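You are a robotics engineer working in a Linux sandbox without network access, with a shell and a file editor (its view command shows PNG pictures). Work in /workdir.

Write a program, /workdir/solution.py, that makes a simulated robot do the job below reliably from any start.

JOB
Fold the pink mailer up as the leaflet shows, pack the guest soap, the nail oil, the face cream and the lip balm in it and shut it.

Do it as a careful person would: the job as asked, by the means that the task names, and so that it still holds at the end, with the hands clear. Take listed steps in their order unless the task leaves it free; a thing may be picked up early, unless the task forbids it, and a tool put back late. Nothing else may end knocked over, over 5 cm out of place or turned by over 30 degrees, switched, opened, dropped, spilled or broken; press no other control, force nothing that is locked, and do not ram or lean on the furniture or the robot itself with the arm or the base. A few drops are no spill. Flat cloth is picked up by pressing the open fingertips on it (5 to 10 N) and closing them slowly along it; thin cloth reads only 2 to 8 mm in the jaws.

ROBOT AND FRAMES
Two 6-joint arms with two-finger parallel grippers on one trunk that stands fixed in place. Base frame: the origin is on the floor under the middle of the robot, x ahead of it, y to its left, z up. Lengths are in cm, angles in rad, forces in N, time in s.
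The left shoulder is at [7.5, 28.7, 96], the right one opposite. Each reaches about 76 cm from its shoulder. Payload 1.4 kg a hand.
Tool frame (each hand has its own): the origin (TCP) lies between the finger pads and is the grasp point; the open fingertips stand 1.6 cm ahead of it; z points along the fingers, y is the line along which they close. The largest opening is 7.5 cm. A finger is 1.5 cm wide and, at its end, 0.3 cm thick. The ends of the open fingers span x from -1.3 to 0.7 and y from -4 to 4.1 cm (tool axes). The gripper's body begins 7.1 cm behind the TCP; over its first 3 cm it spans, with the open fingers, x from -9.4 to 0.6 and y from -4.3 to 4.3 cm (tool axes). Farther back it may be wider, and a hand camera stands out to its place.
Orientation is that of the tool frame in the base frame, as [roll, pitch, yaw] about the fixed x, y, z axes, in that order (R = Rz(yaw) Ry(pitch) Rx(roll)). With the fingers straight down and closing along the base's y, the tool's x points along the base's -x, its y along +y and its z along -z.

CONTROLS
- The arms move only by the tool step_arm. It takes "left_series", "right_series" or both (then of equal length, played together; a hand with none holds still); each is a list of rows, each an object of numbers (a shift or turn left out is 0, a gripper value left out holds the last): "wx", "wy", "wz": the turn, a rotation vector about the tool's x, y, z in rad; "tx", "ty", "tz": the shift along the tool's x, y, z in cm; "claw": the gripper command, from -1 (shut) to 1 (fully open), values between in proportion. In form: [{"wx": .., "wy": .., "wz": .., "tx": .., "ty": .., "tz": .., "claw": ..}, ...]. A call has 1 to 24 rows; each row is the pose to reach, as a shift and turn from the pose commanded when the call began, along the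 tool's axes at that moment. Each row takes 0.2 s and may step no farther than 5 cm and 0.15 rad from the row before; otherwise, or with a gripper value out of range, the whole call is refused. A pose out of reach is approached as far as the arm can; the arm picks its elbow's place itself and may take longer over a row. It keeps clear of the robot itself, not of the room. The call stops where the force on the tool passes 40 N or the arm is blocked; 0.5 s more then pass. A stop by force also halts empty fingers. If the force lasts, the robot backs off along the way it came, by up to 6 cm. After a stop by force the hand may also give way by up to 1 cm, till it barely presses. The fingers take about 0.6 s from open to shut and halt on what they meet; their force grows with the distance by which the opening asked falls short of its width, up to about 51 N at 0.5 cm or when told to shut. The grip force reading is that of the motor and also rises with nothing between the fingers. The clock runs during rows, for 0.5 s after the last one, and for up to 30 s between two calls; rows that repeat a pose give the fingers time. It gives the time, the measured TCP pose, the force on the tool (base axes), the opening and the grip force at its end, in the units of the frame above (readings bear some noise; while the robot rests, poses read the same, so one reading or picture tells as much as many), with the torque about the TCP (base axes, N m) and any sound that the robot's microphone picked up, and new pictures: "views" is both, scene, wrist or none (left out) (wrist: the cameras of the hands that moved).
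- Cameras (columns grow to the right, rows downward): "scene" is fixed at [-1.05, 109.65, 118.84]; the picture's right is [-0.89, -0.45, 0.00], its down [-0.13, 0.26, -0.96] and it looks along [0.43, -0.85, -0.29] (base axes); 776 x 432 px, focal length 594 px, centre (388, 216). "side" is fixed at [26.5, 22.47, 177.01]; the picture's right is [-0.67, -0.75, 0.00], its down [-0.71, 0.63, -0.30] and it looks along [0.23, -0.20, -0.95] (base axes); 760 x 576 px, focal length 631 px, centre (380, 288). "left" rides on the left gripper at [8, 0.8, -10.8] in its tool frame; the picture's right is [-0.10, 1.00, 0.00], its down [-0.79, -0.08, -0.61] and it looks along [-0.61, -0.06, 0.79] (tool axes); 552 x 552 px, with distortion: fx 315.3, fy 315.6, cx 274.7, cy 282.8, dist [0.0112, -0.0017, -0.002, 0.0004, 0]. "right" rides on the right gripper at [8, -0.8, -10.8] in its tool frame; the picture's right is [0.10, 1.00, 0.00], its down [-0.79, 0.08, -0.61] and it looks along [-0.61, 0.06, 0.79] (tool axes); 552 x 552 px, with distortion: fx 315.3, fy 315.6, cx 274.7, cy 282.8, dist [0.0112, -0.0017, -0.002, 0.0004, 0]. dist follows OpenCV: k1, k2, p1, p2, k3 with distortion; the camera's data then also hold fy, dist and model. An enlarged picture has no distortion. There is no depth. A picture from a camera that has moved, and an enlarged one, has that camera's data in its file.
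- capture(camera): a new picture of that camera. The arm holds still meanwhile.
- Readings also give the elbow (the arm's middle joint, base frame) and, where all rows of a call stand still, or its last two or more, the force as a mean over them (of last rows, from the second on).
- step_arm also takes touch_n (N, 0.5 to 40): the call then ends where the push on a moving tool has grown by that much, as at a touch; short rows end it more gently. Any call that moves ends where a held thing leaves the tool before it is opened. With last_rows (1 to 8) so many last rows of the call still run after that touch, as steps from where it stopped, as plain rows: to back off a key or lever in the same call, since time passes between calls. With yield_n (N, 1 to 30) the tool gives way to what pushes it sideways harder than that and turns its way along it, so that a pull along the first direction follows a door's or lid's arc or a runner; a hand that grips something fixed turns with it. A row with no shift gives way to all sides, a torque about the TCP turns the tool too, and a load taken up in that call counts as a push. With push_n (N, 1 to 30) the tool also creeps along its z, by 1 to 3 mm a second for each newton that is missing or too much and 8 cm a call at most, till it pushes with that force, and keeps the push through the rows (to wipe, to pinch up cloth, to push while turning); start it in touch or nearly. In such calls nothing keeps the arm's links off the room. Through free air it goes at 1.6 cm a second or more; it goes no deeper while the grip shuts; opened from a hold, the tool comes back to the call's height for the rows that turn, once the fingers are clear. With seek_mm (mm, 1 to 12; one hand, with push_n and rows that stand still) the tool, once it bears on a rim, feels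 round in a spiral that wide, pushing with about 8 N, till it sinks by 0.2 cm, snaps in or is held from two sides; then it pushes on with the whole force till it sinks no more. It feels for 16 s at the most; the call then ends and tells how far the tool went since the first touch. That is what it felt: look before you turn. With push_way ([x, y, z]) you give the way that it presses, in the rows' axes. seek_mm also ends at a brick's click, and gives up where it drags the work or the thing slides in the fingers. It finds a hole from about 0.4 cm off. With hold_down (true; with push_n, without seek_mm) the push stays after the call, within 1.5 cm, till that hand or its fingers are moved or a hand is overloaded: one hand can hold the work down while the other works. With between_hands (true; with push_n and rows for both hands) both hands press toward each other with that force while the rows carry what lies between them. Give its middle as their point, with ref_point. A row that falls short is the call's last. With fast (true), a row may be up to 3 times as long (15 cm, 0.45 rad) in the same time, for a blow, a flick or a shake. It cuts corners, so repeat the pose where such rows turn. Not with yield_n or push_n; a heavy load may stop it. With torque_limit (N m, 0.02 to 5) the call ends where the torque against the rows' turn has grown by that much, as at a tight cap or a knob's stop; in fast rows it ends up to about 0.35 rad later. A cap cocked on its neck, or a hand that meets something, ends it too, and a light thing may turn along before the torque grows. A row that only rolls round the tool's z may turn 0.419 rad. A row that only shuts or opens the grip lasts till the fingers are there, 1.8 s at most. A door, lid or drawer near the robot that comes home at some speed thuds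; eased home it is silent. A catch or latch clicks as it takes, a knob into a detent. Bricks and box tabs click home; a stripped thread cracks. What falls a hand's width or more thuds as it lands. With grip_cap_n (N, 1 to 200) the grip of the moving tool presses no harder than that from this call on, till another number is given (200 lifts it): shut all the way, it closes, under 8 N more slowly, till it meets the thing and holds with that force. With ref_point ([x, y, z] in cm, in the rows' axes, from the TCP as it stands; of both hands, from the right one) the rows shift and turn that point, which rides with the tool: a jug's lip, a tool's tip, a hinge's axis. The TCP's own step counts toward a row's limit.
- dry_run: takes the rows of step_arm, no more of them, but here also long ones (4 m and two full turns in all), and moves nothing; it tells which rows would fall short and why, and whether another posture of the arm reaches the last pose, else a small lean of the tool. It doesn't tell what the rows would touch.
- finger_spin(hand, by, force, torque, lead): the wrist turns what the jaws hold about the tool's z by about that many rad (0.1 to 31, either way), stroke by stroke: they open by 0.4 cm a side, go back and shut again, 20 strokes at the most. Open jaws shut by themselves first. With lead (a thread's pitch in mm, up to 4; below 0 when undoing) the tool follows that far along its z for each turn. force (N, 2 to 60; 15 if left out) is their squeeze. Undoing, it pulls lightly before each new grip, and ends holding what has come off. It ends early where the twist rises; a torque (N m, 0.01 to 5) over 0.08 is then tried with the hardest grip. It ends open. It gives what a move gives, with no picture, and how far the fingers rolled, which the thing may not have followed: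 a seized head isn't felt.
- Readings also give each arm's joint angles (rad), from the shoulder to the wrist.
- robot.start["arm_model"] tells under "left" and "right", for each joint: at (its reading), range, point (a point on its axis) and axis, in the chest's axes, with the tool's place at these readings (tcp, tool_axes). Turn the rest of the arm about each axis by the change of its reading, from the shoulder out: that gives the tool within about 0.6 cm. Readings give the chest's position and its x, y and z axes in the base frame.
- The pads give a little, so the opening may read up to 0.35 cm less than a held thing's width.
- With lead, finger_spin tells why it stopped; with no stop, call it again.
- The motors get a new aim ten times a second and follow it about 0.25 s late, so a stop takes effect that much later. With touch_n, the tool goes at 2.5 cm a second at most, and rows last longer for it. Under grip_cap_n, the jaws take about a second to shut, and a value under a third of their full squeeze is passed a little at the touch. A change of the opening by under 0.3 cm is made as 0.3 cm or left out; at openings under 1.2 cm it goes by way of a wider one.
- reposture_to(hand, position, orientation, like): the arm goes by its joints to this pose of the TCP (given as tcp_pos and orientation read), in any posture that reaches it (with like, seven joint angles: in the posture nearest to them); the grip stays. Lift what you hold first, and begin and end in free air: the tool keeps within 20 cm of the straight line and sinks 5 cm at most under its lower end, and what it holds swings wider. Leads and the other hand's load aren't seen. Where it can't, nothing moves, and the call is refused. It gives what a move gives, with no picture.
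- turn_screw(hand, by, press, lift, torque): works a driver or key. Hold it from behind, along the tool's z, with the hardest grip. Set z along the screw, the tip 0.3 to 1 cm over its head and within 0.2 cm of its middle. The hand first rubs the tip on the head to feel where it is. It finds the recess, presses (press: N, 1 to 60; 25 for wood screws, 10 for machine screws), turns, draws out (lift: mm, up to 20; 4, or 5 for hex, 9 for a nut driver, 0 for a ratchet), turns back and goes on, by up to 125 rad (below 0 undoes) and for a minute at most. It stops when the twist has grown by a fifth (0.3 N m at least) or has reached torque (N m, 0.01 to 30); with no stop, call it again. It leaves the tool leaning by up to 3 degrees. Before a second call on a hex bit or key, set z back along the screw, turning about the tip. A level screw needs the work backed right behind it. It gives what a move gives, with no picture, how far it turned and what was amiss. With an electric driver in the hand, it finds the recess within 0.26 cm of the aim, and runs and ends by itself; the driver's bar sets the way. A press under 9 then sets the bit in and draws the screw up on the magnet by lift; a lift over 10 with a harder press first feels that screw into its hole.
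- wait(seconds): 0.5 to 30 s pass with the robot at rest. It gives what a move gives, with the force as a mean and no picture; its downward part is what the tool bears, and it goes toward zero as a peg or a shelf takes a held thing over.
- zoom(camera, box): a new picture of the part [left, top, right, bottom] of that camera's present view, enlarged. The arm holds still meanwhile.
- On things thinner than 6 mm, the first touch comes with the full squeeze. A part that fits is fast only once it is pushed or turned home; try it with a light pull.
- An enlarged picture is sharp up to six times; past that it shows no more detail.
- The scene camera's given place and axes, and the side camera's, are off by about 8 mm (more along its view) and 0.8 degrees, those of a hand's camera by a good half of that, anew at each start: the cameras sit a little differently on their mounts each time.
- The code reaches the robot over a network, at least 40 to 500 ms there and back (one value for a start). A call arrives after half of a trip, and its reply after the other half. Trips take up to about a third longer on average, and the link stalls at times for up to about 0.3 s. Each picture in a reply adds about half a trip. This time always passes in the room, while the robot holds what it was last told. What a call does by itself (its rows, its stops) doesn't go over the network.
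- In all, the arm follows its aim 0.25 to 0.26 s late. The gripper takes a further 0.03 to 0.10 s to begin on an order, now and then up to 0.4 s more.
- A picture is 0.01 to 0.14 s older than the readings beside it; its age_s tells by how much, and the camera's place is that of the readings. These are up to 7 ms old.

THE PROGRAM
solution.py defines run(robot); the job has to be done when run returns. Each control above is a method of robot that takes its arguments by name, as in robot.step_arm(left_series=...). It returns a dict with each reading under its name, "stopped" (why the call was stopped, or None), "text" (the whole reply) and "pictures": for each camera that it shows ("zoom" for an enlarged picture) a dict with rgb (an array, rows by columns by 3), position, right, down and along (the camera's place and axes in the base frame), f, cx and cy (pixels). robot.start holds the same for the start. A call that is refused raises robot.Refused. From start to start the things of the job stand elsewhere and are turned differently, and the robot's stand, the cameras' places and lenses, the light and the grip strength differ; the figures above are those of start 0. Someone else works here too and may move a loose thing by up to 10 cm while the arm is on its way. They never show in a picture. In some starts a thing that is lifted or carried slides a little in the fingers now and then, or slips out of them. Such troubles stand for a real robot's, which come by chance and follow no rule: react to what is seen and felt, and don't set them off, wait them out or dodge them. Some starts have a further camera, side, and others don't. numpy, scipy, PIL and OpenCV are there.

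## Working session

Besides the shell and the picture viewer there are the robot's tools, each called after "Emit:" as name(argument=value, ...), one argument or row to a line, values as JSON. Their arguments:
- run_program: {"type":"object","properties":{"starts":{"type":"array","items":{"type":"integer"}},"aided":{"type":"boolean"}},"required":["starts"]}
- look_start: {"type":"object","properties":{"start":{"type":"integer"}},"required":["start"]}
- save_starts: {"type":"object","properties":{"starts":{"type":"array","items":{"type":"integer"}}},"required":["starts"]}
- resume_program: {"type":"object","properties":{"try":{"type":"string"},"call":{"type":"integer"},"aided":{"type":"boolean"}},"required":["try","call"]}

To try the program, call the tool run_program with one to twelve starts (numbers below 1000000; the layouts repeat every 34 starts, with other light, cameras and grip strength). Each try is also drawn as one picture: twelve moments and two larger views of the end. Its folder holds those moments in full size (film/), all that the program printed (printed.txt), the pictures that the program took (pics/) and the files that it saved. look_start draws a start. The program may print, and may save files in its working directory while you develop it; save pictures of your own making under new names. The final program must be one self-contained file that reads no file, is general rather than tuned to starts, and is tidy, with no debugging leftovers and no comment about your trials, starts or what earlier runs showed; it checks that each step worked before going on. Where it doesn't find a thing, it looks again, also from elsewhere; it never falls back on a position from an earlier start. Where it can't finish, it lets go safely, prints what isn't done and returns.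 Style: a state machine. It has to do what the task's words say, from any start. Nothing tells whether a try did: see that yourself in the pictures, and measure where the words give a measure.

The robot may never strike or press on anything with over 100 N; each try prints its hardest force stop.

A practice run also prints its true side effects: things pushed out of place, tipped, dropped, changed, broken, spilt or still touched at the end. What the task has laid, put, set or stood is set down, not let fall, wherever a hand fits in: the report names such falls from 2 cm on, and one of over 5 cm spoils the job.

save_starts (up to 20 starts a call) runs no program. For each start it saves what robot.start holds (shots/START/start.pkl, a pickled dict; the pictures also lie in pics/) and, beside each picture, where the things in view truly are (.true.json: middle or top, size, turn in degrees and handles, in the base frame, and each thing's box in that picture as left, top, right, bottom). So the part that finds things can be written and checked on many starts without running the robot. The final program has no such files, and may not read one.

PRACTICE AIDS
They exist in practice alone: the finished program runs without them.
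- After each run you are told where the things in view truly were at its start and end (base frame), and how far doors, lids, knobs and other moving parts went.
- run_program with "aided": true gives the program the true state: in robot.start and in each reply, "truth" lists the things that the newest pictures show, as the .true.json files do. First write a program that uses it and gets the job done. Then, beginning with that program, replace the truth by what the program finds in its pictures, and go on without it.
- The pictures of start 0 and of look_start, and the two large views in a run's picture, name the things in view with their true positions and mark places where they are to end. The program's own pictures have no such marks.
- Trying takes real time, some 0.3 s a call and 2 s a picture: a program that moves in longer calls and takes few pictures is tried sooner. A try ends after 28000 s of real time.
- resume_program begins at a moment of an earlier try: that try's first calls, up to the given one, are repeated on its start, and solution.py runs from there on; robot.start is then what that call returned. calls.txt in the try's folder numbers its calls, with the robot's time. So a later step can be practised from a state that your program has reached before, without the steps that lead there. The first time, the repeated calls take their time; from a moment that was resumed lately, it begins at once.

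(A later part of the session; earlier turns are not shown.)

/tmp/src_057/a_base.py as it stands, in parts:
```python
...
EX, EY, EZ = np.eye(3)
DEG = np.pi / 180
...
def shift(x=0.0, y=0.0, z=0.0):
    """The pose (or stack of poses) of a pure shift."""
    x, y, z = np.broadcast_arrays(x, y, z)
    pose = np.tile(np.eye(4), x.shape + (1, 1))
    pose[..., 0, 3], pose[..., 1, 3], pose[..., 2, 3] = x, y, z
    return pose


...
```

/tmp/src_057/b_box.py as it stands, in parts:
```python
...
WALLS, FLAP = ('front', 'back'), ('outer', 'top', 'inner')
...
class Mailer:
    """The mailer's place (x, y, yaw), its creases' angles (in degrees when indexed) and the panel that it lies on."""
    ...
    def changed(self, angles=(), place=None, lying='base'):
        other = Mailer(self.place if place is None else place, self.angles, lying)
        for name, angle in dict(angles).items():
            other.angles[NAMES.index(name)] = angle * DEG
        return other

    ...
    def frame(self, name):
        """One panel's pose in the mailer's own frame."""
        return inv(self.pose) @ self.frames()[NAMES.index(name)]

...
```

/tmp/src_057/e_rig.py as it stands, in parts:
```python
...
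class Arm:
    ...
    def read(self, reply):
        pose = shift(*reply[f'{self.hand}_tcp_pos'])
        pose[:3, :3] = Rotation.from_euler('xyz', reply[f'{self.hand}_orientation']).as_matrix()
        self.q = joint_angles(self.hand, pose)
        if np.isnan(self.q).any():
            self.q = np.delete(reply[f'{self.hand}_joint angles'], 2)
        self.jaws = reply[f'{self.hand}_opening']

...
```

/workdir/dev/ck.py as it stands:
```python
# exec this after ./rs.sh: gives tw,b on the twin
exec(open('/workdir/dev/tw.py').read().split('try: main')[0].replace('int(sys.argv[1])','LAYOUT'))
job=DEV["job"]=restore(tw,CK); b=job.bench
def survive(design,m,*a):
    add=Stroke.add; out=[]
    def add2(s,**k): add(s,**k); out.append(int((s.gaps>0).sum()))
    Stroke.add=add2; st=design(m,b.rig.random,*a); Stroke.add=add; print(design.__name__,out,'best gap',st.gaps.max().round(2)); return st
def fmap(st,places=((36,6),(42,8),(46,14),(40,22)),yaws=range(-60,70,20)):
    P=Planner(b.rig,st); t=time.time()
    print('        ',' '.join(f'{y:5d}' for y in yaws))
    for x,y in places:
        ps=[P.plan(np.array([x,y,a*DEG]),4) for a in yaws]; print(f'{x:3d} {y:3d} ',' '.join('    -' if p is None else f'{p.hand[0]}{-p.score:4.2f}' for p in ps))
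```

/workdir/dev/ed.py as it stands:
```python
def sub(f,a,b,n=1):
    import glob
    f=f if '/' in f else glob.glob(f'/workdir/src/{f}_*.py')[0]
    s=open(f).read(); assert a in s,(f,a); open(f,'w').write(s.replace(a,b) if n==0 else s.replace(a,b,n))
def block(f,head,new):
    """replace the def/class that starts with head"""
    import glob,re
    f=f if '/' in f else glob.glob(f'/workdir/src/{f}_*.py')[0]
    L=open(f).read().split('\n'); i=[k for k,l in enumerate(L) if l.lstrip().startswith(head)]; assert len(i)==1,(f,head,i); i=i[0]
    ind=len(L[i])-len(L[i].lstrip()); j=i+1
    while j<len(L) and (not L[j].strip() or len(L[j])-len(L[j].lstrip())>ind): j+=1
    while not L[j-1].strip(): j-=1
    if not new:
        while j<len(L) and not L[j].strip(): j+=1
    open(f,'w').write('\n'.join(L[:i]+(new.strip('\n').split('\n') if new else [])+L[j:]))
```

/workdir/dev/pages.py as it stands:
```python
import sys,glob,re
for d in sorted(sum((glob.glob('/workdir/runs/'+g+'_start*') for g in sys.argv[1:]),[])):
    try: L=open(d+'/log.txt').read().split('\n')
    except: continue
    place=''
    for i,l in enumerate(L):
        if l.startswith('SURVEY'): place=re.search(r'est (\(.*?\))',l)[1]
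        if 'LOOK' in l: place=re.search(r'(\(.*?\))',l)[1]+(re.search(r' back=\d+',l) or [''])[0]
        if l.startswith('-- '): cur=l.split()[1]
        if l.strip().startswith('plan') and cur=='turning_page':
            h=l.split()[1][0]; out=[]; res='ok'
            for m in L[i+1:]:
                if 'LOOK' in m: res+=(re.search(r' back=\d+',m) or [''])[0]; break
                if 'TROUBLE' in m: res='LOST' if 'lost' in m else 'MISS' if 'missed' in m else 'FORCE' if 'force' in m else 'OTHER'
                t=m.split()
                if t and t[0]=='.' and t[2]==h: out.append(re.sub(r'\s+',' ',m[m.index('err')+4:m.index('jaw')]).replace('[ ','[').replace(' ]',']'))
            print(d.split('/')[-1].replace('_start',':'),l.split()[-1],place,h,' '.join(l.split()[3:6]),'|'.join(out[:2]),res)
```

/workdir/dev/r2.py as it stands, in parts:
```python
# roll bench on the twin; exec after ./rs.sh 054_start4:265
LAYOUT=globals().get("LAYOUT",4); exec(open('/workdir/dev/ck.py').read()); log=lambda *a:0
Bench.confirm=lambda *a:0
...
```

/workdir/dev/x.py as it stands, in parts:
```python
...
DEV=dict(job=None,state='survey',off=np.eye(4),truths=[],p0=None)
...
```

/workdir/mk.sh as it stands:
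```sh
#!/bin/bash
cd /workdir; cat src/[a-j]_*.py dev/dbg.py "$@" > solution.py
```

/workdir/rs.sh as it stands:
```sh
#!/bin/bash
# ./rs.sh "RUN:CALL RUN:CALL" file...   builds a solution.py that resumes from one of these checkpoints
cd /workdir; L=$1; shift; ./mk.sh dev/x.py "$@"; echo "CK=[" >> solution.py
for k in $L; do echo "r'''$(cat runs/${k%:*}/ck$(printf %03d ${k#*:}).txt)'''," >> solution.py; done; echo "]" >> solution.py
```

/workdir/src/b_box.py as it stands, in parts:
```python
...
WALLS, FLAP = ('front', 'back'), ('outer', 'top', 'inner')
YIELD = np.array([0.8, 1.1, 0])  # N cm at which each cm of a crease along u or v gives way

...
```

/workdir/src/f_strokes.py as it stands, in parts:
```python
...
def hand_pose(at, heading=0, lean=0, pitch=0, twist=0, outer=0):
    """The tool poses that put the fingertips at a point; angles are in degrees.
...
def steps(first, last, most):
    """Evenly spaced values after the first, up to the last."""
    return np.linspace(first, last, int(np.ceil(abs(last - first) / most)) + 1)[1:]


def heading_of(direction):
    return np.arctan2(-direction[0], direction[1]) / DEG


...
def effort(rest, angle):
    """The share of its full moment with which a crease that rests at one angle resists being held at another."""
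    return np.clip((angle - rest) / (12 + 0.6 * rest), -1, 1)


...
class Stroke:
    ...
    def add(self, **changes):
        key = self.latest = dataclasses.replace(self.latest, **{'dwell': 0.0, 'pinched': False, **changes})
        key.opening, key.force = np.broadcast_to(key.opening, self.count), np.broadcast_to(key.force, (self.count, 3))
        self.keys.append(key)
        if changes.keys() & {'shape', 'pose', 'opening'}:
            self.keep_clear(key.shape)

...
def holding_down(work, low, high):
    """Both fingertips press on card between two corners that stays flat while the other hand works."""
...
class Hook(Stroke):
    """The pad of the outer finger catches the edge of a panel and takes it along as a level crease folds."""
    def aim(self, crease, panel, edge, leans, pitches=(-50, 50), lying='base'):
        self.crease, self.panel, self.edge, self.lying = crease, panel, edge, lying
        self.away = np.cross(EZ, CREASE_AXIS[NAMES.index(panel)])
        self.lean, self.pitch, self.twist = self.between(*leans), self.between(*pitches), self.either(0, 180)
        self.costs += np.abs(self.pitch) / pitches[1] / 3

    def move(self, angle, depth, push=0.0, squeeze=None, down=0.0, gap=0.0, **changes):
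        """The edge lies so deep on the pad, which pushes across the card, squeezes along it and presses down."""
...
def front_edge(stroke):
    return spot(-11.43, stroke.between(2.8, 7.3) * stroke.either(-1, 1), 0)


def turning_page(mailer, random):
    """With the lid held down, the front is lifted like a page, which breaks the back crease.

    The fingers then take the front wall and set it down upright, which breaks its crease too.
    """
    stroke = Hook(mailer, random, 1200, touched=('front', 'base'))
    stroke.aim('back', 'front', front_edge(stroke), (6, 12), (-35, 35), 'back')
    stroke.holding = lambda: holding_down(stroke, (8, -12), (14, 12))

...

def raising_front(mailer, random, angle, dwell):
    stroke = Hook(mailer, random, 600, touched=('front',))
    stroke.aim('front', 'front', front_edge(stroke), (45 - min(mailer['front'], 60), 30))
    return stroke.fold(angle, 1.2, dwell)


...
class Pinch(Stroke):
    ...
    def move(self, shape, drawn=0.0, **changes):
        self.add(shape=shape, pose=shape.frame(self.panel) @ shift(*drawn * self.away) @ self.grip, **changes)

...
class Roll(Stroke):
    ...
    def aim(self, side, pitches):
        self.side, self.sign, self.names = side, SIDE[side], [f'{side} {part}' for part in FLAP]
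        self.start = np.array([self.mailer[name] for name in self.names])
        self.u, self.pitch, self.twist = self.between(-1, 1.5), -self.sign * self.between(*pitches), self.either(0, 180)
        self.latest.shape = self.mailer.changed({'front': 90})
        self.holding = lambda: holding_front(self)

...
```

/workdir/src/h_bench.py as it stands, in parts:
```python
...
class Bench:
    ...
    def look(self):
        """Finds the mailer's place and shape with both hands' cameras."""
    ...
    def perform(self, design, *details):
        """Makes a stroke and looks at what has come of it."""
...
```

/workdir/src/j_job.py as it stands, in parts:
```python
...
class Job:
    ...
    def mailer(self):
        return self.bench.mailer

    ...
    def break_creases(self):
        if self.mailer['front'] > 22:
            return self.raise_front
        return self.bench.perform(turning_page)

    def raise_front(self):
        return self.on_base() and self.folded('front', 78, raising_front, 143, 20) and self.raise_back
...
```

Emit:
run_program(
  starts=[51,48,6,8,13,21,14],
  aided=true,
)

```text
start 51: the program ran to its end; ended at 291 s after 98 calls; force stops 0; side effects: none; picture: runs/068_start51/film.png
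truly, at the start (base frame, cm): pink mailer middle [36.2, 28.8, 74.1], turned -60.0 degrees; guest soap middle [44.3, -20.1, 75.6], turned 117.0 degrees; pink mailer inside top [36.6, 29.0, 74.3], turned -60.0 degrees; nail oil middle [49.3, -8.1, 75.8], turned 117.0 degrees; face cream middle [40.3, -12.4, 75.9], turned 117.0 degrees; lip balm middle [53.3, -15.8, 75.4], turned 117.0 degrees; pink mailer front wall middle [28.9, 24.6, 74.1], turned to 0.0 degrees (shut 90.0, open 0.0); pink mailer right front ear middle [34.7, 14.7, 74.1], turned to -0.0 degrees (shut 90.0, open 0.0); pink mailer right outer wall middle [42.4, 18.2, 74.1], turned to -0.0 degrees (shut 90.0, open 0.0); pink mailer right wall top middle [44.0, 15.4, 74.1], turned to 0.0 degrees (shut 90.0, open 0.0); pink mailer left front ear middle [23.2, 34.6, 74.1], turned to -0.0 degrees (shut 90.0, open 0.0); pink mailer back wall middle [43.7, 33.1, 74.1], turned to -0.0 degrees (shut 90.0, open 0.0); pink mailer right inner wall middle [45.6, 12.6, 74.1], turned to 0.0 degrees (shut 90.0, open 0.0); pink mailer left outer wall middle [30.1, 39.4, 74.1], turned to -0.0 degrees (shut 90.0, open 0.0); pink mailer right back ear middle [49.3, 23.1, 74.1], turned to 0.0 degrees (shut 90.0, open 0.0); pink mailer left wall top middle [28.5, 42.2, 74.1], turned to 0.0 degrees (shut 90.0, open 0.0)
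truly, at the end (base frame, cm): pink mailer middle [37.4, 27.0, 74.4], turned -109.0 degrees; guest soap middle [44.3, -20.1, 75.6], turned 117.0 degrees; pink mailer inside top [37.8, 26.9, 74.5], turned -109.0 degrees; nail oil middle [49.3, -8.1, 75.8], turned 117.0 degrees; face cream middle [40.3, -12.4, 75.9], turned 117.0 degrees; lip balm middle [53.3, -15.8, 75.4], turned 117.0 degrees; pink mailer front wall middle [29.9, 29.6, 76.3], turned to 35.9 degrees (shut 90.0, open 0.0); pink mailer left front ear middle [33.7, 40.4, 76.3], turned to -0.1 degrees (shut 90.0, open 0.0); pink mailer left outer wall middle [41.3, 38.6, 74.4], turned to 0.6 degrees (shut 90.0, open 0.0); pink mailer right wall top middle [32.4, 12.4, 74.4], turned to 0.1 degrees (shut 90.0, open 0.0); pink mailer right inner wall middle [31.3, 9.4, 74.5], turned to -0.0 degrees (shut 90.0, open 0.0); pink mailer right outer wall middle [33.4, 15.5, 74.4], turned to 0.7 degrees (shut 90.0, open 0.0); pink mailer right back ear middle [41.6, 13.5, 74.2], turned to 0.4 degrees (shut 90.0, open 0.0); pink mailer back wall middle [45.5, 24.3, 74.2], turned to 2.3 degrees (shut 90.0, open 0.0); pink mailer left wall top middle [42.4, 41.7, 74.4], turned to -0.0 degrees (shut 90.0, open 0.0); pink mailer right front ear middle [26.2, 18.7, 76.3], turned to -0.1 degrees (shut 90.0, open 0.0)
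truly, parts that move: pink mailer front wall turns from 90 (shut) to 0 (open) degrees: 0 at the start, -0.2 to 36.1 on the way, 35.9 at the end; pink mailer right front ear turns from 90 (shut) to 0 (open) degrees: -0 at the start, -0.1 to -0 on the way, -0.1 at the end; pink mailer right outer wall turns from 90 (shut) to 0 (open) degrees: -0 at the start, -0 to 0.8 on the way, 0.7 at the end; pink mailer right wall top turns from 90 (shut) to 0 (open) degrees: 0 at the start, 0 to 0.2 on the way, 0.1 at the end; pink mailer left front ear turns from 90 (shut) to 0 (open) degrees: -0 at the start, -0.1 to -0 on the way, -0.1 at the end; pink mailer back wall turns from 90 (shut) to 0 (open) degrees: -0 at the start, -0 to 2.3 on the way, 2.3 at the end; pink mailer right inner wall turns from 90 (shut) to 0 (open) degrees: 0 at the start, 0 to 0 on the way, -0 at the end; pink mailer left outer wall turns from 90 (shut) to 0 (open) degrees: -0 at the start, -0 to 0.6 on the way, 0.6 at the end
stopped at raise_front

start 48: the program ran to its end; ended at 286 s after 94 calls; force stops 0; side effects: none; picture: runs/068_start48/film.png
truly, at the start (base frame, cm): pink mailer middle [45.2, 18.6, 74.2], turned -46.0 degrees; guest soap middle [31.6, -21.1, 75.6], turned 80.0 degrees; pink mailer inside top [45.5, 18.9, 74.3], turned -46.0 degrees; nail oil middle [42.9, -14.5, 75.8], turned 80.0 degrees; face cream middle [33.1, -12.6, 75.9], turned 80.0 degrees; lip balm middle [41.4, -23.1, 75.4], turned 80.0 degrees; pink mailer front wall middle [39.1, 12.7, 74.2], turned to 0.0 degrees (shut 90.0, open 0.0); pink mailer left front ear middle [31.2, 21.0, 74.2], turned to 0.0 degrees (shut 90.0, open 0.0); pink mailer left outer wall middle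 [36.7, 27.4, 74.2], turned to 0.0 degrees (shut 90.0, open 0.0); pink mailer left wall top middle [34.4, 29.7, 74.2], turned to 0.0 degrees (shut 90.0, open 0.0); pink mailer left inner wall middle [32.2, 32.0, 74.2], turned to 0.0 degrees (shut 90.0, open 0.0); pink mailer right front ear middle [47.1, 4.5, 74.2], turned to -0.0 degrees (shut 90.0, open 0.0); pink mailer back wall middle [51.4, 24.6, 74.2], turned to 0.3 degrees (shut 90.0, open 0.0); pink mailer left back ear middle [43.3, 32.7, 74.2], turned to -0.0 degrees (shut 90.0, open 0.0); gift goods board middle [37.2, -17.8, 74.3], turned 80.0 degrees; pink mailer right outer wall middle [53.7, 9.8, 74.2], turned to -0.0 degrees (shut 90.0, open 0.0)
truly, at the end (base frame, cm): pink mailer middle [39.6, 11.3, 74.2], turned -4.0 degrees; guest soap middle [31.6, -21.1, 75.6], turned 80.0 degrees; pink mailer inside top [39.6, 11.7, 74.3], turned -4.0 degrees; nail oil middle [42.9, -14.5, 75.8], turned 80.0 degrees; face cream middle [33.1, -12.6, 75.9], turned 80.0 degrees; lip balm middle [41.4, -23.1, 75.4], turned 80.0 degrees; pink mailer tuck flap middle [41.1, 32.5, 85.5], turned to 0.9 degrees (shut 90.0, open 0.0); pink mailer left lid wing middle [30.3, 26.9, 80.9], turned to 0.3 degrees (shut 90.0, open 0.0); pink mailer lid middle [40.6, 26.1, 80.8], turned to 0.2 degrees (shut 90.0, open 0.0); pink mailer front wall middle [39.0, 4.3, 76.6], turned to 59.8 degrees (shut 90.0, open 0.0); pink mailer right front ear middle [50.5, 3.5, 76.5], turned to -0.0 degrees (shut 90.0, open 0.0); pink mailer left front ear middle [27.6, 5.1, 76.5], turned to 0.1 degrees (shut 90.0, open 0.0); pink mailer left back ear middle [28.7, 20.0, 75.8], turned to 0.1 degrees (shut 90.0, open 0.0); pink mailer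 back wall middle [40.1, 19.3, 75.9], turned to 35.9 degrees (shut 90.0, open 0.0); pink mailer right lid wing middle [50.9, 25.4, 80.8], turned to 0.1 degrees (shut 90.0, open 0.0); pink mailer right outer wall middle [51.8, 10.4, 74.2], turned to 0.4 degrees (shut 90.0, open 0.0)
truly, parts that move: pink mailer front wall turns from 90 (shut) to 0 (open) degrees: 0 at the start, -1.6 to 104 on the way, 59.8 at the end; pink mailer left front ear turns from 90 (shut) to 0 (open) degrees: 0 at the start, 0 to 0.1 on the way, 0.1 at the end; pink mailer left outer wall turns from 90 (shut) to 0 (open) degrees: 0 at the start, 0 to 0.8 on the way, 0.6 at the end; pink mailer left wall top turns from 90 (shut) to 0 (open) degrees: 0 at the start, 0 to 0 on the way, -0 at the end; pink mailer left inner wall turns from 90 (shut) to 0 (open) degrees: 0 at the start, 0 to 0 on the way, 0 at the end; pink mailer right front ear turns from 90 (shut) to 0 (open) degrees: -0 at the start, -0 to -0 on the way, -0 at the end; pink mailer back wall turns from 90 (shut) to 0 (open) degrees: 0.3 at the start, 0 to 79 on the way, 35.9 at the end; pink mailer left back ear turns from 90 (shut) to 0 (open) degrees: -0 at the start, -0 to 0.1 on the way, 0.1 at the end
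stopped at raise_front

start 6: the program ran to its end; ended at 247 s after 85 calls; force stops 0; side effects: none; picture: runs/068_start6/film.png
truly, at the start (base frame, cm): pink mailer middle [39.2, 12.3, 74.1], turned -55.0 degrees; guest soap middle [56.7, -29.3, 75.6], turned -110.0 degrees; pink mailer inside top [39.5, 12.5, 74.3], turned -55.0 degrees; nail oil middle [44.4, -33.9, 75.8], turned -110.0 degrees; face cream middle [53.8, -37.5, 75.9], turned -110.0 degrees; lip balm middle [47.4, -25.7, 75.4], turned -110.0 degrees; pink mailer front wall middle [32.2, 7.4, 74.1], turned to 0.0 degrees (shut 90.0, open 0.0); pink mailer right front ear middle [38.9, -1.9, 74.1], turned to -0.0 degrees (shut 90.0, open 0.0); pink mailer left front ear middle [25.7, 16.8, 74.1], turned to -0.0 degrees (shut 90.0, open 0.0); pink mailer right outer wall middle [46.3, 2.3, 74.1], turned to -0.0 degrees (shut 90.0, open 0.0); pink mailer left outer wall middle [32.2, 22.3, 74.1], turned to -0.0 degrees (shut 90.0, open 0.0); pink mailer right wall top middle [48.1, -0.4, 74.1], turned to 0.0 degrees (shut 90.0, open 0.0); pink mailer left wall top middle [30.3, 24.9, 74.1], turned to 0.0 degrees (shut 90.0, open 0.0); pink mailer right inner wall middle [49.9, -3.0, 74.1], turned to 0.0 degrees (shut 90.0, open 0.0); pink mailer back wall middle [46.2, 17.2, 74.1], turned to -0.0 degrees (shut 90.0, open 0.0); pink mailer left inner wall middle [28.5, 27.5, 74.1], turned to 0.0 degrees (shut 90.0, open 0.0)
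truly, at the end (base frame, cm): pink mailer middle [35.2, 6.3, 74.1], turned -52.0 degrees; guest soap middle [56.7, -29.3, 75.6], turned -110.0 degrees; pink mailer inside top [35.5, 6.5, 74.3], turned -52.0 degrees; nail oil middle [44.4, -33.9, 75.8], turned -110.0 degrees; face cream middle [53.8, -37.5, 75.9], turned -110.0 degrees; lip balm middle [47.4, -25.7, 75.4], turned -110.0 degrees; pink mailer front wall middle [29.5, 1.9, 76.5], turned to 56.6 degrees (shut 90.0, open 0.0); pink mailer left lid wing middle [41.3, 24.0, 79.5], turned to 0.1 degrees (shut 90.0, open 0.0); pink mailer left back ear middle [34.7, 20.3, 75.3], turned to 0.1 degrees (shut 90.0, open 0.0); pink mailer left front ear middle [22.5, 11.0, 76.5], turned to 0.0 degrees (shut 90.0, open 0.0); pink mailer left outer wall middle [27.7, 16.0, 74.2], turned to 0.0 degrees (shut 90.0, open 0.0); pink mailer right front ear middle [36.5, -7.2, 76.5], turned to 0.2 degrees (shut 90.0, open 0.0); pink mailer left wall top middle [25.8, 18.5, 74.2], turned to -0.0 degrees (shut 90.0, open 0.0); pink mailer lid middle [47.6, 15.8, 79.5], turned to 6.1 degrees (shut 90.0, open 0.0); pink mailer back wall middle [41.8, 11.3, 75.4], turned to 25.3 degrees (shut 90.0, open 0.0); pink mailer left inner wall middle [23.8, 21.1, 74.2], turned to 0.0 degrees (shut 90.0, open 0.0)
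truly, parts that move: pink mailer front wall turns from 90 (shut) to 0 (open) degrees: 0 at the start, 0 to 98.8 on the way, 56.6 at the end; pink mailer right front ear turns from 90 (shut) to 0 (open) degrees: -0 at the start, -0 to 0.2 on the way, 0.2 at the end; pink mailer left front ear turns from 90 (shut) to 0 (open) degrees: -0 at the start, -0 to -0 on the way, 0 at the end; pink mailer right outer wall turns from 90 (shut) to 0 (open) degrees: -0 at the start, -0 to 0.2 on the way, 0.2 at the end; pink mailer left outer wall turns from 90 (shut) to 0 (open) degrees: -0 at the start, -0 to -0 on the way, 0 at the end; pink mailer right wall top turns from 90 (shut) to 0 (open) degrees: 0 at the start, 0 to 0 on the way, -0 at the end; pink mailer left wall top turns from 90 (shut) to 0 (open) degrees: 0 at the start, 0 to 0 on the way, -0 at the end; pink mailer right inner wall turns from 90 (shut) to 0 (open) degrees: 0 at the start, 0 to 0 on the way, -0 at the end
stopped at raise_front

start 8: the program ran to its end; ended at 222 s after 86 calls; force stops 0; side effects: none; picture: runs/068_start8/film.png
truly, at the start (base frame, cm): pink mailer middle [48.7, 15.2, 74.1], turned -16.0 degrees; guest soap middle [60.9, -20.1, 75.6], turned -123.0 degrees; pink mailer inside top [48.8, 15.6, 74.3], turned -16.0 degrees; nail oil middle [47.9, -21.7, 75.8], turned -123.0 degrees; face cream middle [56.1, -27.4, 75.9], turned -123.0 degrees; lip balm middle [52.7, -14.4, 75.4], turned -123.0 degrees; pink mailer left front ear middle [35.3, 10.4, 74.1], turned to -0.0 degrees (shut 90.0, open 0.0); pink mailer left wall top middle [33.9, 19.6, 74.1], turned to 0.0 degrees (shut 90.0, open 0.0); pink mailer left inner wall middle [30.8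, 20.5, 74.1], turned to 0.0 degrees (shut 90.0, open 0.0); pink mailer left outer wall middle [37.0, 18.7, 74.1], turned to -0.0 degrees (shut 90.0, open 0.0); pink mailer front wall middle [46.3, 7.0, 74.1], turned to 0.0 degrees (shut 90.0, open 0.0); pink mailer left back ear middle [40.1, 26.5, 74.1], turned to 0.0 degrees (shut 90.0, open 0.0); pink mailer back wall middle [51.1, 23.4, 74.1], turned to -0.0 degrees (shut 90.0, open 0.0); pink mailer left lid wing middle [43.6, 34.5, 74.1], turned to 0.0 degrees (shut 90.0, open 0.0); pink mailer right front ear middle [57.4, 3.9, 74.1], turned to -0.0 degrees (shut 90.0, open 0.0); pink mailer right outer wall middle [60.5, 11.7, 74.1], turned to -0.0 degrees (shut 90.0, open 0.0)
truly, at the end (base frame, cm): pink mailer middle [40.8, 10.3, 74.1], turned 10.0 degrees; guest soap middle [60.9, -20.1, 75.6], turned -123.0 degrees; pink mailer inside top [40.7, 10.7, 74.3], turned 10.0 degrees; nail oil middle [47.9, -21.7, 75.8], turned -123.0 degrees; face cream middle [56.1, -27.4, 75.9], turned -123.0 degrees; lip balm middle [52.7, -14.4, 75.4], turned -123.0 degrees; pink mailer front wall middle [42.1, 3.3, 76.6], turned to 57.7 degrees (shut 90.0, open 0.0); pink mailer tuck flap middle [36.8, 32.4, 83.7], turned to 0.1 degrees (shut 90.0, open 0.0); pink mailer left front ear middle [30.8, 1.3, 76.5], turned to 0.0 degrees (shut 90.0, open 0.0); pink mailer lid middle [38.1, 25.6, 79.7], turned to 0.7 degrees (shut 90.0, open 0.0); pink mailer left lid wing middle [27.9, 23.8, 79.8], turned to 0.4 degrees (shut 90.0, open 0.0); pink mailer left outer wall middle [28.7, 8.2, 74.2], turned to 0.4 degrees (shut 90.0, open 0.0); pink mailer right front ear middle [53.4, 5.3, 76.5], turned to 0.1 degrees (shut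 90.0, open 0.0); pink mailer back wall middle [39.4, 18.4, 75.6], turned to 29.2 degrees (shut 90.0, open 0.0); pink mailer right lid wing middle [48.2, 27.5, 79.8], turned to 0.1 degrees (shut 90.0, open 0.0); pink mailer left wall top middle [25.6, 7.6, 74.2], turned to -0.0 degrees (shut 90.0, open 0.0)
truly, parts that move: pink mailer left front ear turns from 90 (shut) to 0 (open) degrees: -0 at the start, -0 to -0 on the way, 0 at the end; pink mailer left wall top turns from 90 (shut) to 0 (open) degrees: 0 at the start, 0 to 0 on the way, -0 at the end; pink mailer left inner wall turns from 90 (shut) to 0 (open) degrees: 0 at the start, 0 to 0 on the way, -0 at the end; pink mailer left outer wall turns from 90 (shut) to 0 (open) degrees: -0 at the start, -0 to 0.4 on the way, 0.4 at the end; pink mailer front wall turns from 90 (shut) to 0 (open) degrees: 0 at the start, 0 to 101.1 on the way, 57.7 at the end; pink mailer left back ear turns from 90 (shut) to 0 (open) degrees: 0 at the start, 0 to 0.1 on the way, 0.1 at the end; pink mailer back wall turns from 90 (shut) to 0 (open) degrees: -0 at the start, -0 to 64.2 on the way, 29.2 at the end; pink mailer left lid wing turns from 90 (shut) to 0 (open) degrees: 0 at the start, 0 to 0.4 on the way, 0.4 at the end
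stopped at raise_front

start 13: the program ran to its end; ended at 255 s after 95 calls; force stops 0; side effects: none; picture: runs/068_start13/film.png
truly, at the start (base frame, cm): pink mailer middle [52.0, 31.4, 74.1], turned 26.0 degrees; guest soap middle [47.8, -22.3, 75.6], turned 173.0 degrees; pink mailer inside top [51.8, 31.8, 74.3], turned 26.0 degrees; nail oil middle [40.6, -11.3, 75.8], turned 173.0 degrees; face cream middle [39.1, -21.2, 75.9], turned 173.0 degrees; lip balm middle [49.3, -12.4, 75.4], turned 173.0 degrees; pink mailer left inner wall middle [35.2, 23.3, 74.1], turned to 0.0 degrees (shut 90.0, open 0.0); pink mailer left wall top middle [38.0, 24.6, 74.1], turned to 0.0 degrees (shut 90.0, open 0.0); pink mailer left front ear middle [45.3, 18.8, 74.1], turned to -0.0 degrees (shut 90.0, open 0.0); pink mailer left outer wall middle [40.9, 26.1, 74.1], turned to -0.0 degrees (shut 90.0, open 0.0); pink mailer left back ear middle [38.0, 34.0, 74.1], turned to 0.0 degrees (shut 90.0, open 0.0); pink mailer front wall middle [55.7, 23.7, 74.1], turned to 0.0 degrees (shut 90.0, open 0.0); pink mailer left lid wing middle [35.2, 42.2, 74.1], turned to 0.0 degrees (shut 90.0, open 0.0); pink mailer back wall middle [48.2, 39.1, 74.1], turned to -0.0 degrees (shut 90.0, open 0.0); gift goods board middle [44.2, -16.8, 74.3], turned 173.0 degrees; pink mailer lid middle [44.6, 46.7, 74.1], turned to -0.0 degrees (shut 90.0, open 0.0)
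truly, at the end (base frame, cm): pink mailer middle [45.6, 15.8, 74.1], turned 39.0 degrees; guest soap middle [47.8, -22.3, 75.6], turned 173.0 degrees; pink mailer inside top [45.3, 16.1, 74.3], turned 39.0 degrees; nail oil middle [40.6, -11.3, 75.8], turned 173.0 degrees; face cream middle [39.1, -21.2, 75.9], turned 173.0 degrees; lip balm middle [49.3, -12.4, 75.4], turned 173.0 degrees; pink mailer tuck flap middle [32.1, 32.3, 85.5], turned to 0.2 degrees (shut 90.0, open 0.0); pink mailer lid middle [36.2, 27.3, 80.8], turned to 0.3 degrees (shut 90.0, open 0.0); pink mailer right lid wing middle [44.1, 33.9, 80.8], turned to 0.1 degrees (shut 90.0, open 0.0); pink mailer left lid wing middle [28.2, 20.8, 80.8], turned to 0.3 degrees (shut 90.0, open 0.0); pink mailer left front ear middle [41.1, 3.2, 76.6], turned to 0.0 degrees (shut 90.0, open 0.0); pink mailer back wall middle [40.5, 22.0, 75.9], turned to 35.7 degrees (shut 90.0, open 0.0); pink mailer left outer wall middle [36.1, 8.1, 74.2], turned to 0.5 degrees (shut 90.0, open 0.0); pink mailer left wall top middle [33.6, 6.0, 74.2], turned to 0.1 degrees (shut 90.0, open 0.0); pink mailer left back ear middle [31.7, 14.7, 75.8], turned to 0.2 degrees (shut 90.0, open 0.0); pink mailer left inner wall middle [31.2, 4.0, 74.2], turned to -0.0 degrees (shut 90.0, open 0.0)
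truly, parts that move: pink mailer left inner wall turns from 90 (shut) to 0 (open) degrees: 0 at the start, 0 to 0 on the way, -0 at the end; pink mailer left wall top turns from 90 (shut) to 0 (open) degrees: 0 at the start, 0 to 0.1 on the way, 0.1 at the end; pink mailer left front ear turns from 90 (shut) to 0 (open) degrees: -0 at the start, -0 to -0 on the way, 0 at the end; pink mailer left outer wall turns from 90 (shut) to 0 (open) degrees: -0 at the start, -0 to 0.8 on the way, 0.5 at the end; pink mailer left back ear turns from 90 (shut) to 0 (open) degrees: 0 at the start, 0 to 0.2 on the way, 0.2 at the end; pink mailer front wall turns from 90 (shut) to 0 (open) degrees: 0 at the start, -1.7 to 106.4 on the way, 61 at the end; pink mailer left lid wing turns from 90 (shut) to 0 (open) degrees: 0 at the start, 0 to 0.3 on the way, 0.3 at the end; pink mailer back wall turns from 90 (shut) to 0 (open) degrees: -0 at the start, -0 to 77.9 on the way, 35.7 at the end
stopped at raise_front

start 21: the program ran to its end; ended at 244 s after 84 calls; force stops 0; side effects: none; picture: runs/068_start21/film.png
truly, at the start (base frame, cm): pink mailer middle [43.8, 25.7, 74.1], turned -85.0 degrees; guest soap middle [57.0, -16.2, 75.6], turned -143.0 degrees; pink mailer inside top [44.2, 25.7, 74.3], turned -85.0 degrees; nail oil middle [44.3, -13.2, 75.8], turned -143.0 degrees; face cream middle [50.1, -21.4, 75.9], turned -143.0 degrees; lip balm middle [51.3, -8.0, 75.4], turned -143.0 degrees; pink mailer right front ear middle [36.3, 13.6, 74.1], turned to -0.0 degrees (shut 90.0, open 0.0); pink mailer front wall middle [35.3, 25.0, 74.1], turned to 0.0 degrees (shut 90.0, open 0.0); pink mailer right outer wall middle [44.8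, 13.5, 74.1], turned to -0.0 degrees (shut 90.0, open 0.0); pink mailer right wall top middle [45.0, 10.3, 74.1], turned to 0.0 degrees (shut 90.0, open 0.0); pink mailer right inner wall middle [45.3, 7.1, 74.1], turned to 0.0 degrees (shut 90.0, open 0.0); pink mailer right back ear middle [53.1, 15.0, 74.1], turned to 0.0 degrees (shut 90.0, open 0.0); pink mailer left front ear middle [34.5, 36.5, 74.1], turned to -0.0 degrees (shut 90.0, open 0.0); pink mailer back wall middle [52.3, 26.4, 74.1], turned to -0.0 degrees (shut 90.0, open 0.0); pink mailer left outer wall middle [42.8, 37.9, 74.1], turned to -0.0 degrees (shut 90.0, open 0.0); pink mailer left wall top middle [42.5, 41.2, 74.1], turned to 0.0 degrees (shut 90.0, open 0.0)
truly, at the end (base frame, cm): pink mailer middle [39.7, 23.7, 74.1], turned -110.0 degrees; guest soap middle [57.0, -16.2, 75.6], turned -143.0 degrees; pink mailer inside top [40.1, 23.6, 74.3], turned -110.0 degrees; nail oil middle [44.3, -13.2, 75.8], turned -143.0 degrees; face cream middle [50.1, -21.4, 75.9], turned -143.0 degrees; lip balm middle [51.3, -8.0, 75.4], turned -143.0 degrees; pink mailer right lid wing middle [50.3, 8.8, 80.5], turned to 0.0 degrees (shut 90.0, open 0.0); pink mailer right back ear middle [43.2, 10.2, 75.7], turned to -0.0 degrees (shut 90.0, open 0.0); pink mailer right inner wall middle [33.3, 6.2, 74.3], turned to -0.0 degrees (shut 90.0, open 0.0); pink mailer right wall top middle [34.4, 9.2, 74.2], turned to 0.1 degrees (shut 90.0, open 0.0); pink mailer right outer wall middle [35.5, 12.2, 74.2], turned to 0.6 degrees (shut 90.0, open 0.0); pink mailer right front ear middle [29.2, 15.3, 76.6], turned to 0.0 degrees (shut 90.0, open 0.0); pink mailer front wall middle [33.1, 26.1, 76.7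], turned to 61.5 degrees (shut 90.0, open 0.0); pink mailer lid middle [53.8, 18.5, 80.4], turned to 0.2 degrees (shut 90.0, open 0.0); pink mailer back wall middle [47.3, 20.9, 75.8], turned to 33.7 degrees (shut 90.0, open 0.0); pink mailer tuck flap middle [60.1, 16.2, 84.9], turned to 0.0 degrees (shut 90.0, open 0.0)
truly, parts that move: pink mailer right front ear turns from 90 (shut) to 0 (open) degrees: -0 at the start, -0 to -0 on the way, 0 at the end; pink mailer front wall turns from 90 (shut) to 0 (open) degrees: 0 at the start, -0.7 to 107 on the way, 61.5 at the end; pink mailer right outer wall turns from 90 (shut) to 0 (open) degrees: -0 at the start, -0 to 1 on the way, 0.6 at the end; pink mailer right wall top turns from 90 (shut) to 0 (open) degrees: 0 at the start, 0 to 0.1 on the way, 0.1 at the end; pink mailer right inner wall turns from 90 (shut) to 0 (open) degrees: 0 at the start, 0 to 0 on the way, -0 at the end; pink mailer right back ear turns from 90 (shut) to 0 (open) degrees: 0 at the start, -0.6 to 0 on the way, -0 at the end; pink mailer left front ear turns from 90 (shut) to 0 (open) degrees: -0 at the start, -0 to -0 on the way, 0 at the end; pink mailer back wall turns from 90 (shut) to 0 (open) degrees: -0 at the start, -0 to 74.1 on the way, 33.7 at the end
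stopped at raise_front

start 14: the program ran to its end; ended at 280 s after 94 calls; force stops 0; side effects: none; picture: runs/068_start14/film.png
truly, at the start (base frame, cm): pink mailer middle [45.2, 18.6, 74.2], turned -46.0 degrees; guest soap middle [31.6, -21.1, 75.6], turned 80.0 degrees; pink mailer inside top [45.5, 18.9, 74.3], turned -46.0 degrees; nail oil middle [42.9, -14.5, 75.8], turned 80.0 degrees; face cream middle [33.1, -12.6, 75.9], turned 80.0 degrees; lip balm middle [41.4, -23.1, 75.4], turned 80.0 degrees; gift goods board middle [37.2, -17.8, 74.3], turned 80.0 degrees; pink mailer front wall middle [39.1, 12.7, 74.2], turned to 0.0 degrees (shut 90.0, open 0.0); pink mailer left front ear middle [31.2, 21.0, 74.2], turned to 0.0 degrees (shut 90.0, open 0.0); pink mailer left outer wall middle [36.7, 27.4, 74.2], turned to 0.0 degrees (shut 90.0, open 0.0); pink mailer left wall top middle [34.4, 29.7, 74.2], turned to 0.0 degrees (shut 90.0, open 0.0); pink mailer right front ear middle [47.1, 4.5, 74.2], turned to -0.0 degrees (shut 90.0, open 0.0); pink mailer left inner wall middle [32.2, 32.0, 74.2], turned to 0.0 degrees (shut 90.0, open 0.0); pink mailer right outer wall middle [53.7, 9.8, 74.2], turned to -0.0 degrees (shut 90.0, open 0.0); pink mailer left back ear middle [43.3, 32.7, 74.2], turned to -0.0 degrees (shut 90.0, open 0.0); pink mailer back wall middle [51.4, 24.6, 74.2], turned to 0.3 degrees (shut 90.0, open 0.0)
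truly, at the end (base frame, cm): pink mailer middle [39.1, 16.6, 74.1], turned -88.0 degrees; guest soap middle [31.6, -21.1, 75.6], turned 80.0 degrees; pink mailer inside top [39.5, 16.7, 74.3], turned -88.0 degrees; nail oil middle [42.9, -14.5, 75.8], turned 80.0 degrees; face cream middle [33.1, -12.6, 75.9], turned 80.0 degrees; lip balm middle [41.4, -23.1, 75.4], turned 80.0 degrees; pink mailer left front ear middle [31.6, 27.8, 76.6], turned to 0.0 degrees (shut 90.0, open 0.0); pink mailer right front ear middle [32.6, 4.9, 76.6], turned to 0.0 degrees (shut 90.0, open 0.0); pink mailer front wall middle [32.1, 16.3, 76.7], turned to 61.2 degrees (shut 90.0, open 0.0); pink mailer right outer wall middle [39.6, 4.4, 74.2], turned to 0.5 degrees (shut 90.0, open 0.0); pink mailer left outer wall middle [38.6, 28.9, 74.2], turned to 0.2 degrees (shut 90.0, open 0.0); pink mailer right wall top middle [39.8, 1.2, 74.2], turned to 0.0 degrees (shut 90.0, open 0.0); pink mailer left wall top middle [38.4, 32.1, 74.2], turned to -0.0 degrees (shut 90.0, open 0.0); pink mailer right inner wall middle [39.9, -2.0, 74.2], turned to 0.0 degrees (shut 90.0, open 0.0); pink mailer right back ear middle [47.4, 5.5, 75.8], turned to 0.1 degrees (shut 90.0, open 0.0); pink mailer left back ear middle [46.5, 28.5, 75.8], turned to 0.0 degrees (shut 90.0, open 0.0)
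truly, parts that move: pink mailer front wall turns from 90 (shut) to 0 (open) degrees: 0 at the start, -1.4 to 106.7 on the way, 61.2 at the end; pink mailer left front ear turns from 90 (shut) to 0 (open) degrees: 0 at the start, 0 to 0 on the way, 0 at the end; pink mailer left outer wall turns from 90 (shut) to 0 (open) degrees: 0 at the start, 0 to 0.2 on the way, 0.2 at the end; pink mailer left wall top turns from 90 (shut) to 0 (open) degrees: 0 at the start, 0 to 0 on the way, -0 at the end; pink mailer right front ear turns from 90 (shut) to 0 (open) degrees: -0 at the start, -0 to 0.1 on the way, 0 at the end; pink mailer left inner wall turns from 90 (shut) to 0 (open) degrees: 0 at the start, 0 to 0 on the way, 0 at the end; pink mailer right outer wall turns from 90 (shut) to 0 (open) degrees: -0 at the start, -0 to 0.7 on the way, 0.5 at the end; pink mailer left back ear turns from 90 (shut) to 0 (open) degrees: -0 at the start, -0 to -0 on the way, 0 at the end
stopped at raise_front
```

```bash
cd /workdir; python dev/pages.py 068
```

```text
068:13 73 (45.14 15.38 129.7) r [-8.1,5.7,0.9] up[-1,5,8] cam[1,9,-5] [0.4 0.1 0.] F [6.9 -0.1 -1.6] |[0.1 0.2 -1.] F [11.5 1.7 -4.8]  ok back=36
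068:14 72 (38.65 16.37 1.4) r [-8.1,-4.3,0.8] up[-1,-5,8] cam[1,-8,-5] [0.4 -0.4 0.1] F [7. 1.2 -3.4] |[-0.3 -0.5 -1.5] F [10.7 -1.6 -5.1]  ok back=35
068:21 63 (39.19 23.65 -20.7) l [-8.1,-6.6,0.5] up[-1,0,10] cam[0,-10,0] [0.4 0.2 0.1] F [7. -0.4 -1.9] |[0.6 0.3 -0.3] F [9.4 -0. -4.2]  ok back=34
068:48 73 (39.81 10.57 86.2) r [-8.1,2.9,1.0] up[-1,5,9] cam[1,9,-5] [0.4 0.4 0.1] F [7.1 -1.2 -3.6] |[-0.7 0.5 -1.6] F [10.2 1.5 -4.9]  ok back=36
068:51 76 (37.17 26.95 -17.2) l [-8.1,-3.3,0.5] up[-1,0,10] cam[0,-10,0] [0.4 0.2 0.] F [6.4 0.1 -0.5] |[7.3 2. 1.8] F [-0.4 -0.6 1.9]  LOST
068:51 87 (37.86 26.89 -19.0) l [-8.1,-3.6,0.5] up[-1,0,10] cam[0,-10,0] [0.5 0.2 -0.] F [6.3 0.2 0.1] |[7.2 1.7 1.6] F [-0.7 0.2 2.]  LOST
068:6 63 (34.92 5.65 36.9) r [-8.1,-5.6,0.6] up[-1,0,10] cam[0,10,0] [0.3 -0.2 0.2] F [6.8 0.4 -2.9] |[-0.2 -0.2 -0.8] F [10.2 -0.1 -5.3]  ok back=28
068:8 65 (41.12 10.19 100.1) r [-8.1,5.5,1.0] up[-2,3,9] cam[1,9,-3] [0.4 0.4 0.1] F [7. -0.9 -2.8] |[-0.7 0.5 -1.7] F [10.8 1.5 -2.9]  ok back=29
```

```bash
cd /workdir && python - <<'E'
import sys; sys.path.insert(0,'dev')
from ed import *
s=open('src/f_strokes.py').read()
a=s.index('def turning_page('); b=s.index('def raising_front(')
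new='''def lift_by_friction(stroke):
    """The fingertip slides over the table up to the front edge and lifts it, squeezing hard, till the back crease gives a little."""
    stroke.move(0, -2.5, gap=0.35)
    stroke.move(0, 0, gap=0.35, pace=0.7)
    stroke.move(0, 0, gap=0.35, down=2.5)
    stroke.move(0, 0, squeeze=2.5, down=2.5, pace=0.4)
    stroke.move(0, 0, squeeze=7, down=5.5, pace=0.8)
    stroke.move(0, 0, squeeze=7, down=1.8, pace=0.25, dwell=0.1)
    stroke.move(0, 0, squeeze=7, pace=1.5)
    firmest = np.interp(stroke.mailer['back'], [1.5, 4], [13, 8])
    for now in (10, 20, 32, 44):
        stroke.move(now, 0, 2, squeeze=np.interp(now, [0, 20], [7, firmest]), dwell=1.5 * (now == 44))
    stroke.move(28, 0, squeeze=5)
    stroke.move(14, 0, squeeze=1)
    stroke.move(14, 0, gap=1.2)


def turning_page(mailer, random):
    """With the lid held down, the front is lifted like a page, which breaks the back crease.

    The fingers then hold the front wall and set it down upright, which breaks its crease too.
    """
    back, front = mailer['back'], mailer['front'] * (mailer['front'] > BROKEN)
    stroke = Hook(mailer.changed({'front': front}, lying=mailer.lying), random, 1200, touched=('front', 'base'))
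    stroke.aim('back', 'front', front_edge(stroke), (6, 12), (-35, 35), 'back')
    stroke.holding = lambda: holding_down(stroke, (8, -12), (14, 12))

    def grip(*angles, drawn=0.0, outer=0.0, lying='back', **changes):
        shape = mailer.changed(zip(('back', 'front'), angles), lying=lying)
        pose = hand_pose(stroke.edge + (2.8 - drawn) * EX, heading_of(-EX), 90, stroke.pitch, stroke.twist, outer)
        stroke.add(shape=shape, pose=shape.frame('front') @ pose, **changes)

    if front:
        grip(back, front, drawn=5.3, opening=3.0, behind=6)
        grip(back, front)
        grip(back, front, opening=0.0, dwell=0.4, pinched=True)
        for now in steps(back, 78, 20):
            grip(now, min(front, 78 - now))
    else:
        start = max(back, 8.5)
        if back < 7:
            lift_by_friction(stroke)
        else:
            stroke.move(start, -2.5, gap=1.2)
        stroke.move(start, 2, gap=1.2, pace=0.8)
        stroke.move(start, 2, squeeze=3)
        for now in steps(start, 62, 15):
            stroke.move(now, 2, effort(start, now), squeeze=np.interp(now, [22, 35, 62], [5, 3, 0.5]), dwell=0.1 * (now == 62))
        grip(78, 0, outer=1.1, opening=2.5, behind=6, force=2 * EX)
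    grip(78, 0, opening=0.0, force=2 * EX, dwell=5, pinched=True)
    grip(58, 30, force=0.0)
    grip(35, 55)
    grip(0, 90, held=False)
    grip(35, 110, lying='base', dwell=6)
    grip(35, 80, lying='base')
    stroke.add(shape=mailer.changed({'back': 35, 'front': 60}), opening=4.5)
    stroke.add(pose=stroke.latest.pose @ shift(z=-5))
    return stroke


'''
open('src/f_strokes.py','w').write(s[:a]+new+s[b:])
sub('b',"YIELD = np.array","BROKEN = 23  # degrees at which a wall rests once its crease has given way\nYIELD = np.array")
sub('j',"if self.mailer['front'] > 22:","if all(self.mailer[wall] > BROKEN for wall in WALLS):")
E
ls runs/068_start51/ck* runs/062_start51/ck2*; ./rs.sh "068_start51:98"; cat > /tmp/t.py <<'E'
LAYOUT=17; exec(open('/workdir/dev/ck.py').read())
print(b.mailer.place,b.mailer['front'],b.mailer['back'],b.mailer.lying)
for f in (25,36,60):
    st=survive(turning_page,b.mailer.changed({'front':f})); fmap(st,((38,10),(42,20),(38,26)),(-60,-30,-20,10,30,60,90,105))
E
timeout 500 python /tmp/t.py
```

```text
runs/062_start51/ck217.txt
runs/062_start51/ck235.txt
runs/062_start51/ck268.txt
runs/062_start51/ck281.txt
runs/068_start51/ck056.txt
runs/068_start51/ck066.txt
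runs/068_start51/ck076.txt
runs/068_start51/ck087.txt
runs/068_start51/ck098.txt
[38.   26.87 -0.34] 39.40249072658242 0.47905888844278244 base
turning_page [1200, 1179, 896, 896, 896, 896, 896, 896, 896, 896, 896, 896, 896, 896, 896] best gap 3.01
           -60   -30   -20    10    30    60    90   105
 38  10  l0.51     -     -     -     -     -     -     -
 42  20  l0.52 l1.74     -     -     -     -     -     -
 38  26  l0.52     -     -     -     -     -     -     -
turning_page [1200, 1189, 911, 911, 911, 911, 911, 911, 911, 911, 911, 911, 911, 911, 911] best gap 3.01
           -60   -30   -20    10    30    60    90   105
 38  10  l0.27     -     -     -     -     -     -     -
 42  20  l0.11 l0.38 l2.02     -     -     -     -     -
 38  26  l0.11     -     -     -     -     -     -     -
turning_page [1200, 1183, 903, 903, 903, 903, 903, 903, 903, 903, 903, 903, 903, 903, 903] best gap 3.01
           -60   -30   -20    10    30    60    90   105
 38  10  l0.11 l0.40 l1.86 l0.25     -     -     - r0.16
 42  20  l0.08 l0.14 l0.30     -     -     -     -     -
 38  26  l0.06 l0.15 l0.31     -     -     -     -     -
```

```bash
cd /workdir && python - <<'E'
import sys; sys.path.insert(0,'dev')
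from ed import *
sub('j',"""            return self.raise_front
        return self.bench.perform(turning_page)""","""            return self.raise_front
        if BROKEN < self.mailer['front'] < 55:
            return self.bench.perform(raising_front, 130, 5)
        return self.bench.perform(turning_page)""")
E
cat > dev/s2.py <<'E'
STOP='fold_ears'
def before(job):
    if DEV['state']=='raise_back':
        b=job.bench; b.mailer=b.seen=Mailer([37.08,20.53,17.5*DEG]).changed({'front':81,'back':27,'lid':4}); b.look()
E
./rs.sh "068_start51:98 062_start51:268" dev/s2.py
```

```text
(no output)
```

Emit:
resume_program(
  try="068_start51",
  call=98,
  aided=true,
)

```text
start 51: the program ran to its end; ended at 559 s after 88 calls; force stops 0; side effects: none; picture: runs/069_start51/film.png
truly, at the start (base frame, cm): pink mailer middle [36.2, 28.8, 74.1], turned -60.0 degrees; guest soap middle [44.3, -20.1, 75.6], turned 117.0 degrees; pink mailer inside top [36.6, 29.0, 74.3], turned -60.0 degrees; nail oil middle [49.3, -8.1, 75.8], turned 117.0 degrees; face cream middle [40.3, -12.4, 75.9], turned 117.0 degrees; lip balm middle [53.3, -15.8, 75.4], turned 117.0 degrees; pink mailer front wall middle [28.9, 24.6, 74.1], turned to 0.0 degrees (shut 90.0, open 0.0); pink mailer right front ear middle [34.7, 14.7, 74.1], turned to -0.0 degrees (shut 90.0, open 0.0); pink mailer right outer wall middle [42.4, 18.2, 74.1], turned to -0.0 degrees (shut 90.0, open 0.0); pink mailer right wall top middle [44.0, 15.4, 74.1], turned to 0.0 degrees (shut 90.0, open 0.0); pink mailer left front ear middle [23.2, 34.6, 74.1], turned to -0.0 degrees (shut 90.0, open 0.0); pink mailer back wall middle [43.7, 33.1, 74.1], turned to -0.0 degrees (shut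 90.0, open 0.0); pink mailer right inner wall middle [45.6, 12.6, 74.1], turned to 0.0 degrees (shut 90.0, open 0.0); pink mailer left outer wall middle [30.1, 39.4, 74.1], turned to -0.0 degrees (shut 90.0, open 0.0); pink mailer right back ear middle [49.3, 23.1, 74.1], turned to 0.0 degrees (shut 90.0, open 0.0); pink mailer left wall top middle [28.5, 42.2, 74.1], turned to 0.0 degrees (shut 90.0, open 0.0)
truly, at the end (base frame, cm): pink mailer middle [37.9, 26.6, 74.2], turned -109.0 degrees; guest soap middle [44.3, -20.1, 75.6], turned 117.0 degrees; pink mailer inside top [38.2, 26.5, 74.3], turned -109.0 degrees; nail oil middle [49.3, -8.1, 75.8], turned 117.0 degrees; face cream middle [40.3, -12.4, 75.9], turned 117.0 degrees; lip balm middle [53.3, -15.8, 75.4], turned 117.0 degrees; pink mailer tuck flap middle [46.6, 23.5, 93.1], turned to 0.0 degrees (shut 90.0, open 0.0); pink mailer right lid wing middle [41.8, 14.3, 85.3], turned to 1.5 degrees (shut 90.0, open 0.0); pink mailer lid middle [45.2, 24.0, 85.2], turned to 1.3 degrees (shut 90.0, open 0.0); pink mailer left lid wing middle [48.7, 33.8, 85.3], turned to 0.1 degrees (shut 90.0, open 0.0); pink mailer front wall middle [32.0, 28.6, 77.0], turned to 79.6 degrees (shut 90.0, open 0.0); pink mailer left front ear middle [35.8, 39.5, 76.9], turned to -0.2 degrees (shut 90.0, open 0.0); pink mailer back wall middle [43.7, 24.5, 77.0], turned to 78.2 degrees (shut 90.0, open 0.0); pink mailer right front ear middle [28.2, 17.8, 76.9], turned to -0.1 degrees (shut 90.0, open 0.0); pink mailer right back ear middle [40.0, 13.7, 76.8], turned to -1.1 degrees (shut 90.0, open 0.0); pink mailer left back ear middle [47.6, 35.4, 76.8], turned to -1.1 degrees (shut 90.0, open 0.0)
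truly, parts that move: pink mailer front wall turns from 90 (shut) to 0 (open) degrees: 0 at the start, -0.2 to 134.2 on the way, 79.6 at the end; pink mailer right front ear turns from 90 (shut) to 0 (open) degrees: -0 at the start, -0.1 to -0 on the way, -0.1 at the end; pink mailer right outer wall turns from 90 (shut) to 0 (open) degrees: -0 at the start, -0 to 1.6 on the way, 0 at the end; pink mailer right wall top turns from 90 (shut) to 0 (open) degrees: 0 at the start, 0 to 0.2 on the way, 0.1 at the end; pink mailer left front ear turns from 90 (shut) to 0 (open) degrees: -0 at the start, -0.2 to -0 on the way, -0.2 at the end; pink mailer back wall turns from 90 (shut) to 0 (open) degrees: -0 at the start, -0 to 78.2 on the way, 78.2 at the end; pink mailer right inner wall turns from 90 (shut) to 0 (open) degrees: 0 at the start, 0 to 0 on the way, -0 at the end; pink mailer left outer wall turns from 90 (shut) to 0 (open) degrees: -0 at the start, -0 to 0.7 on the way, 0 at the end
stopped at fold_ears
```

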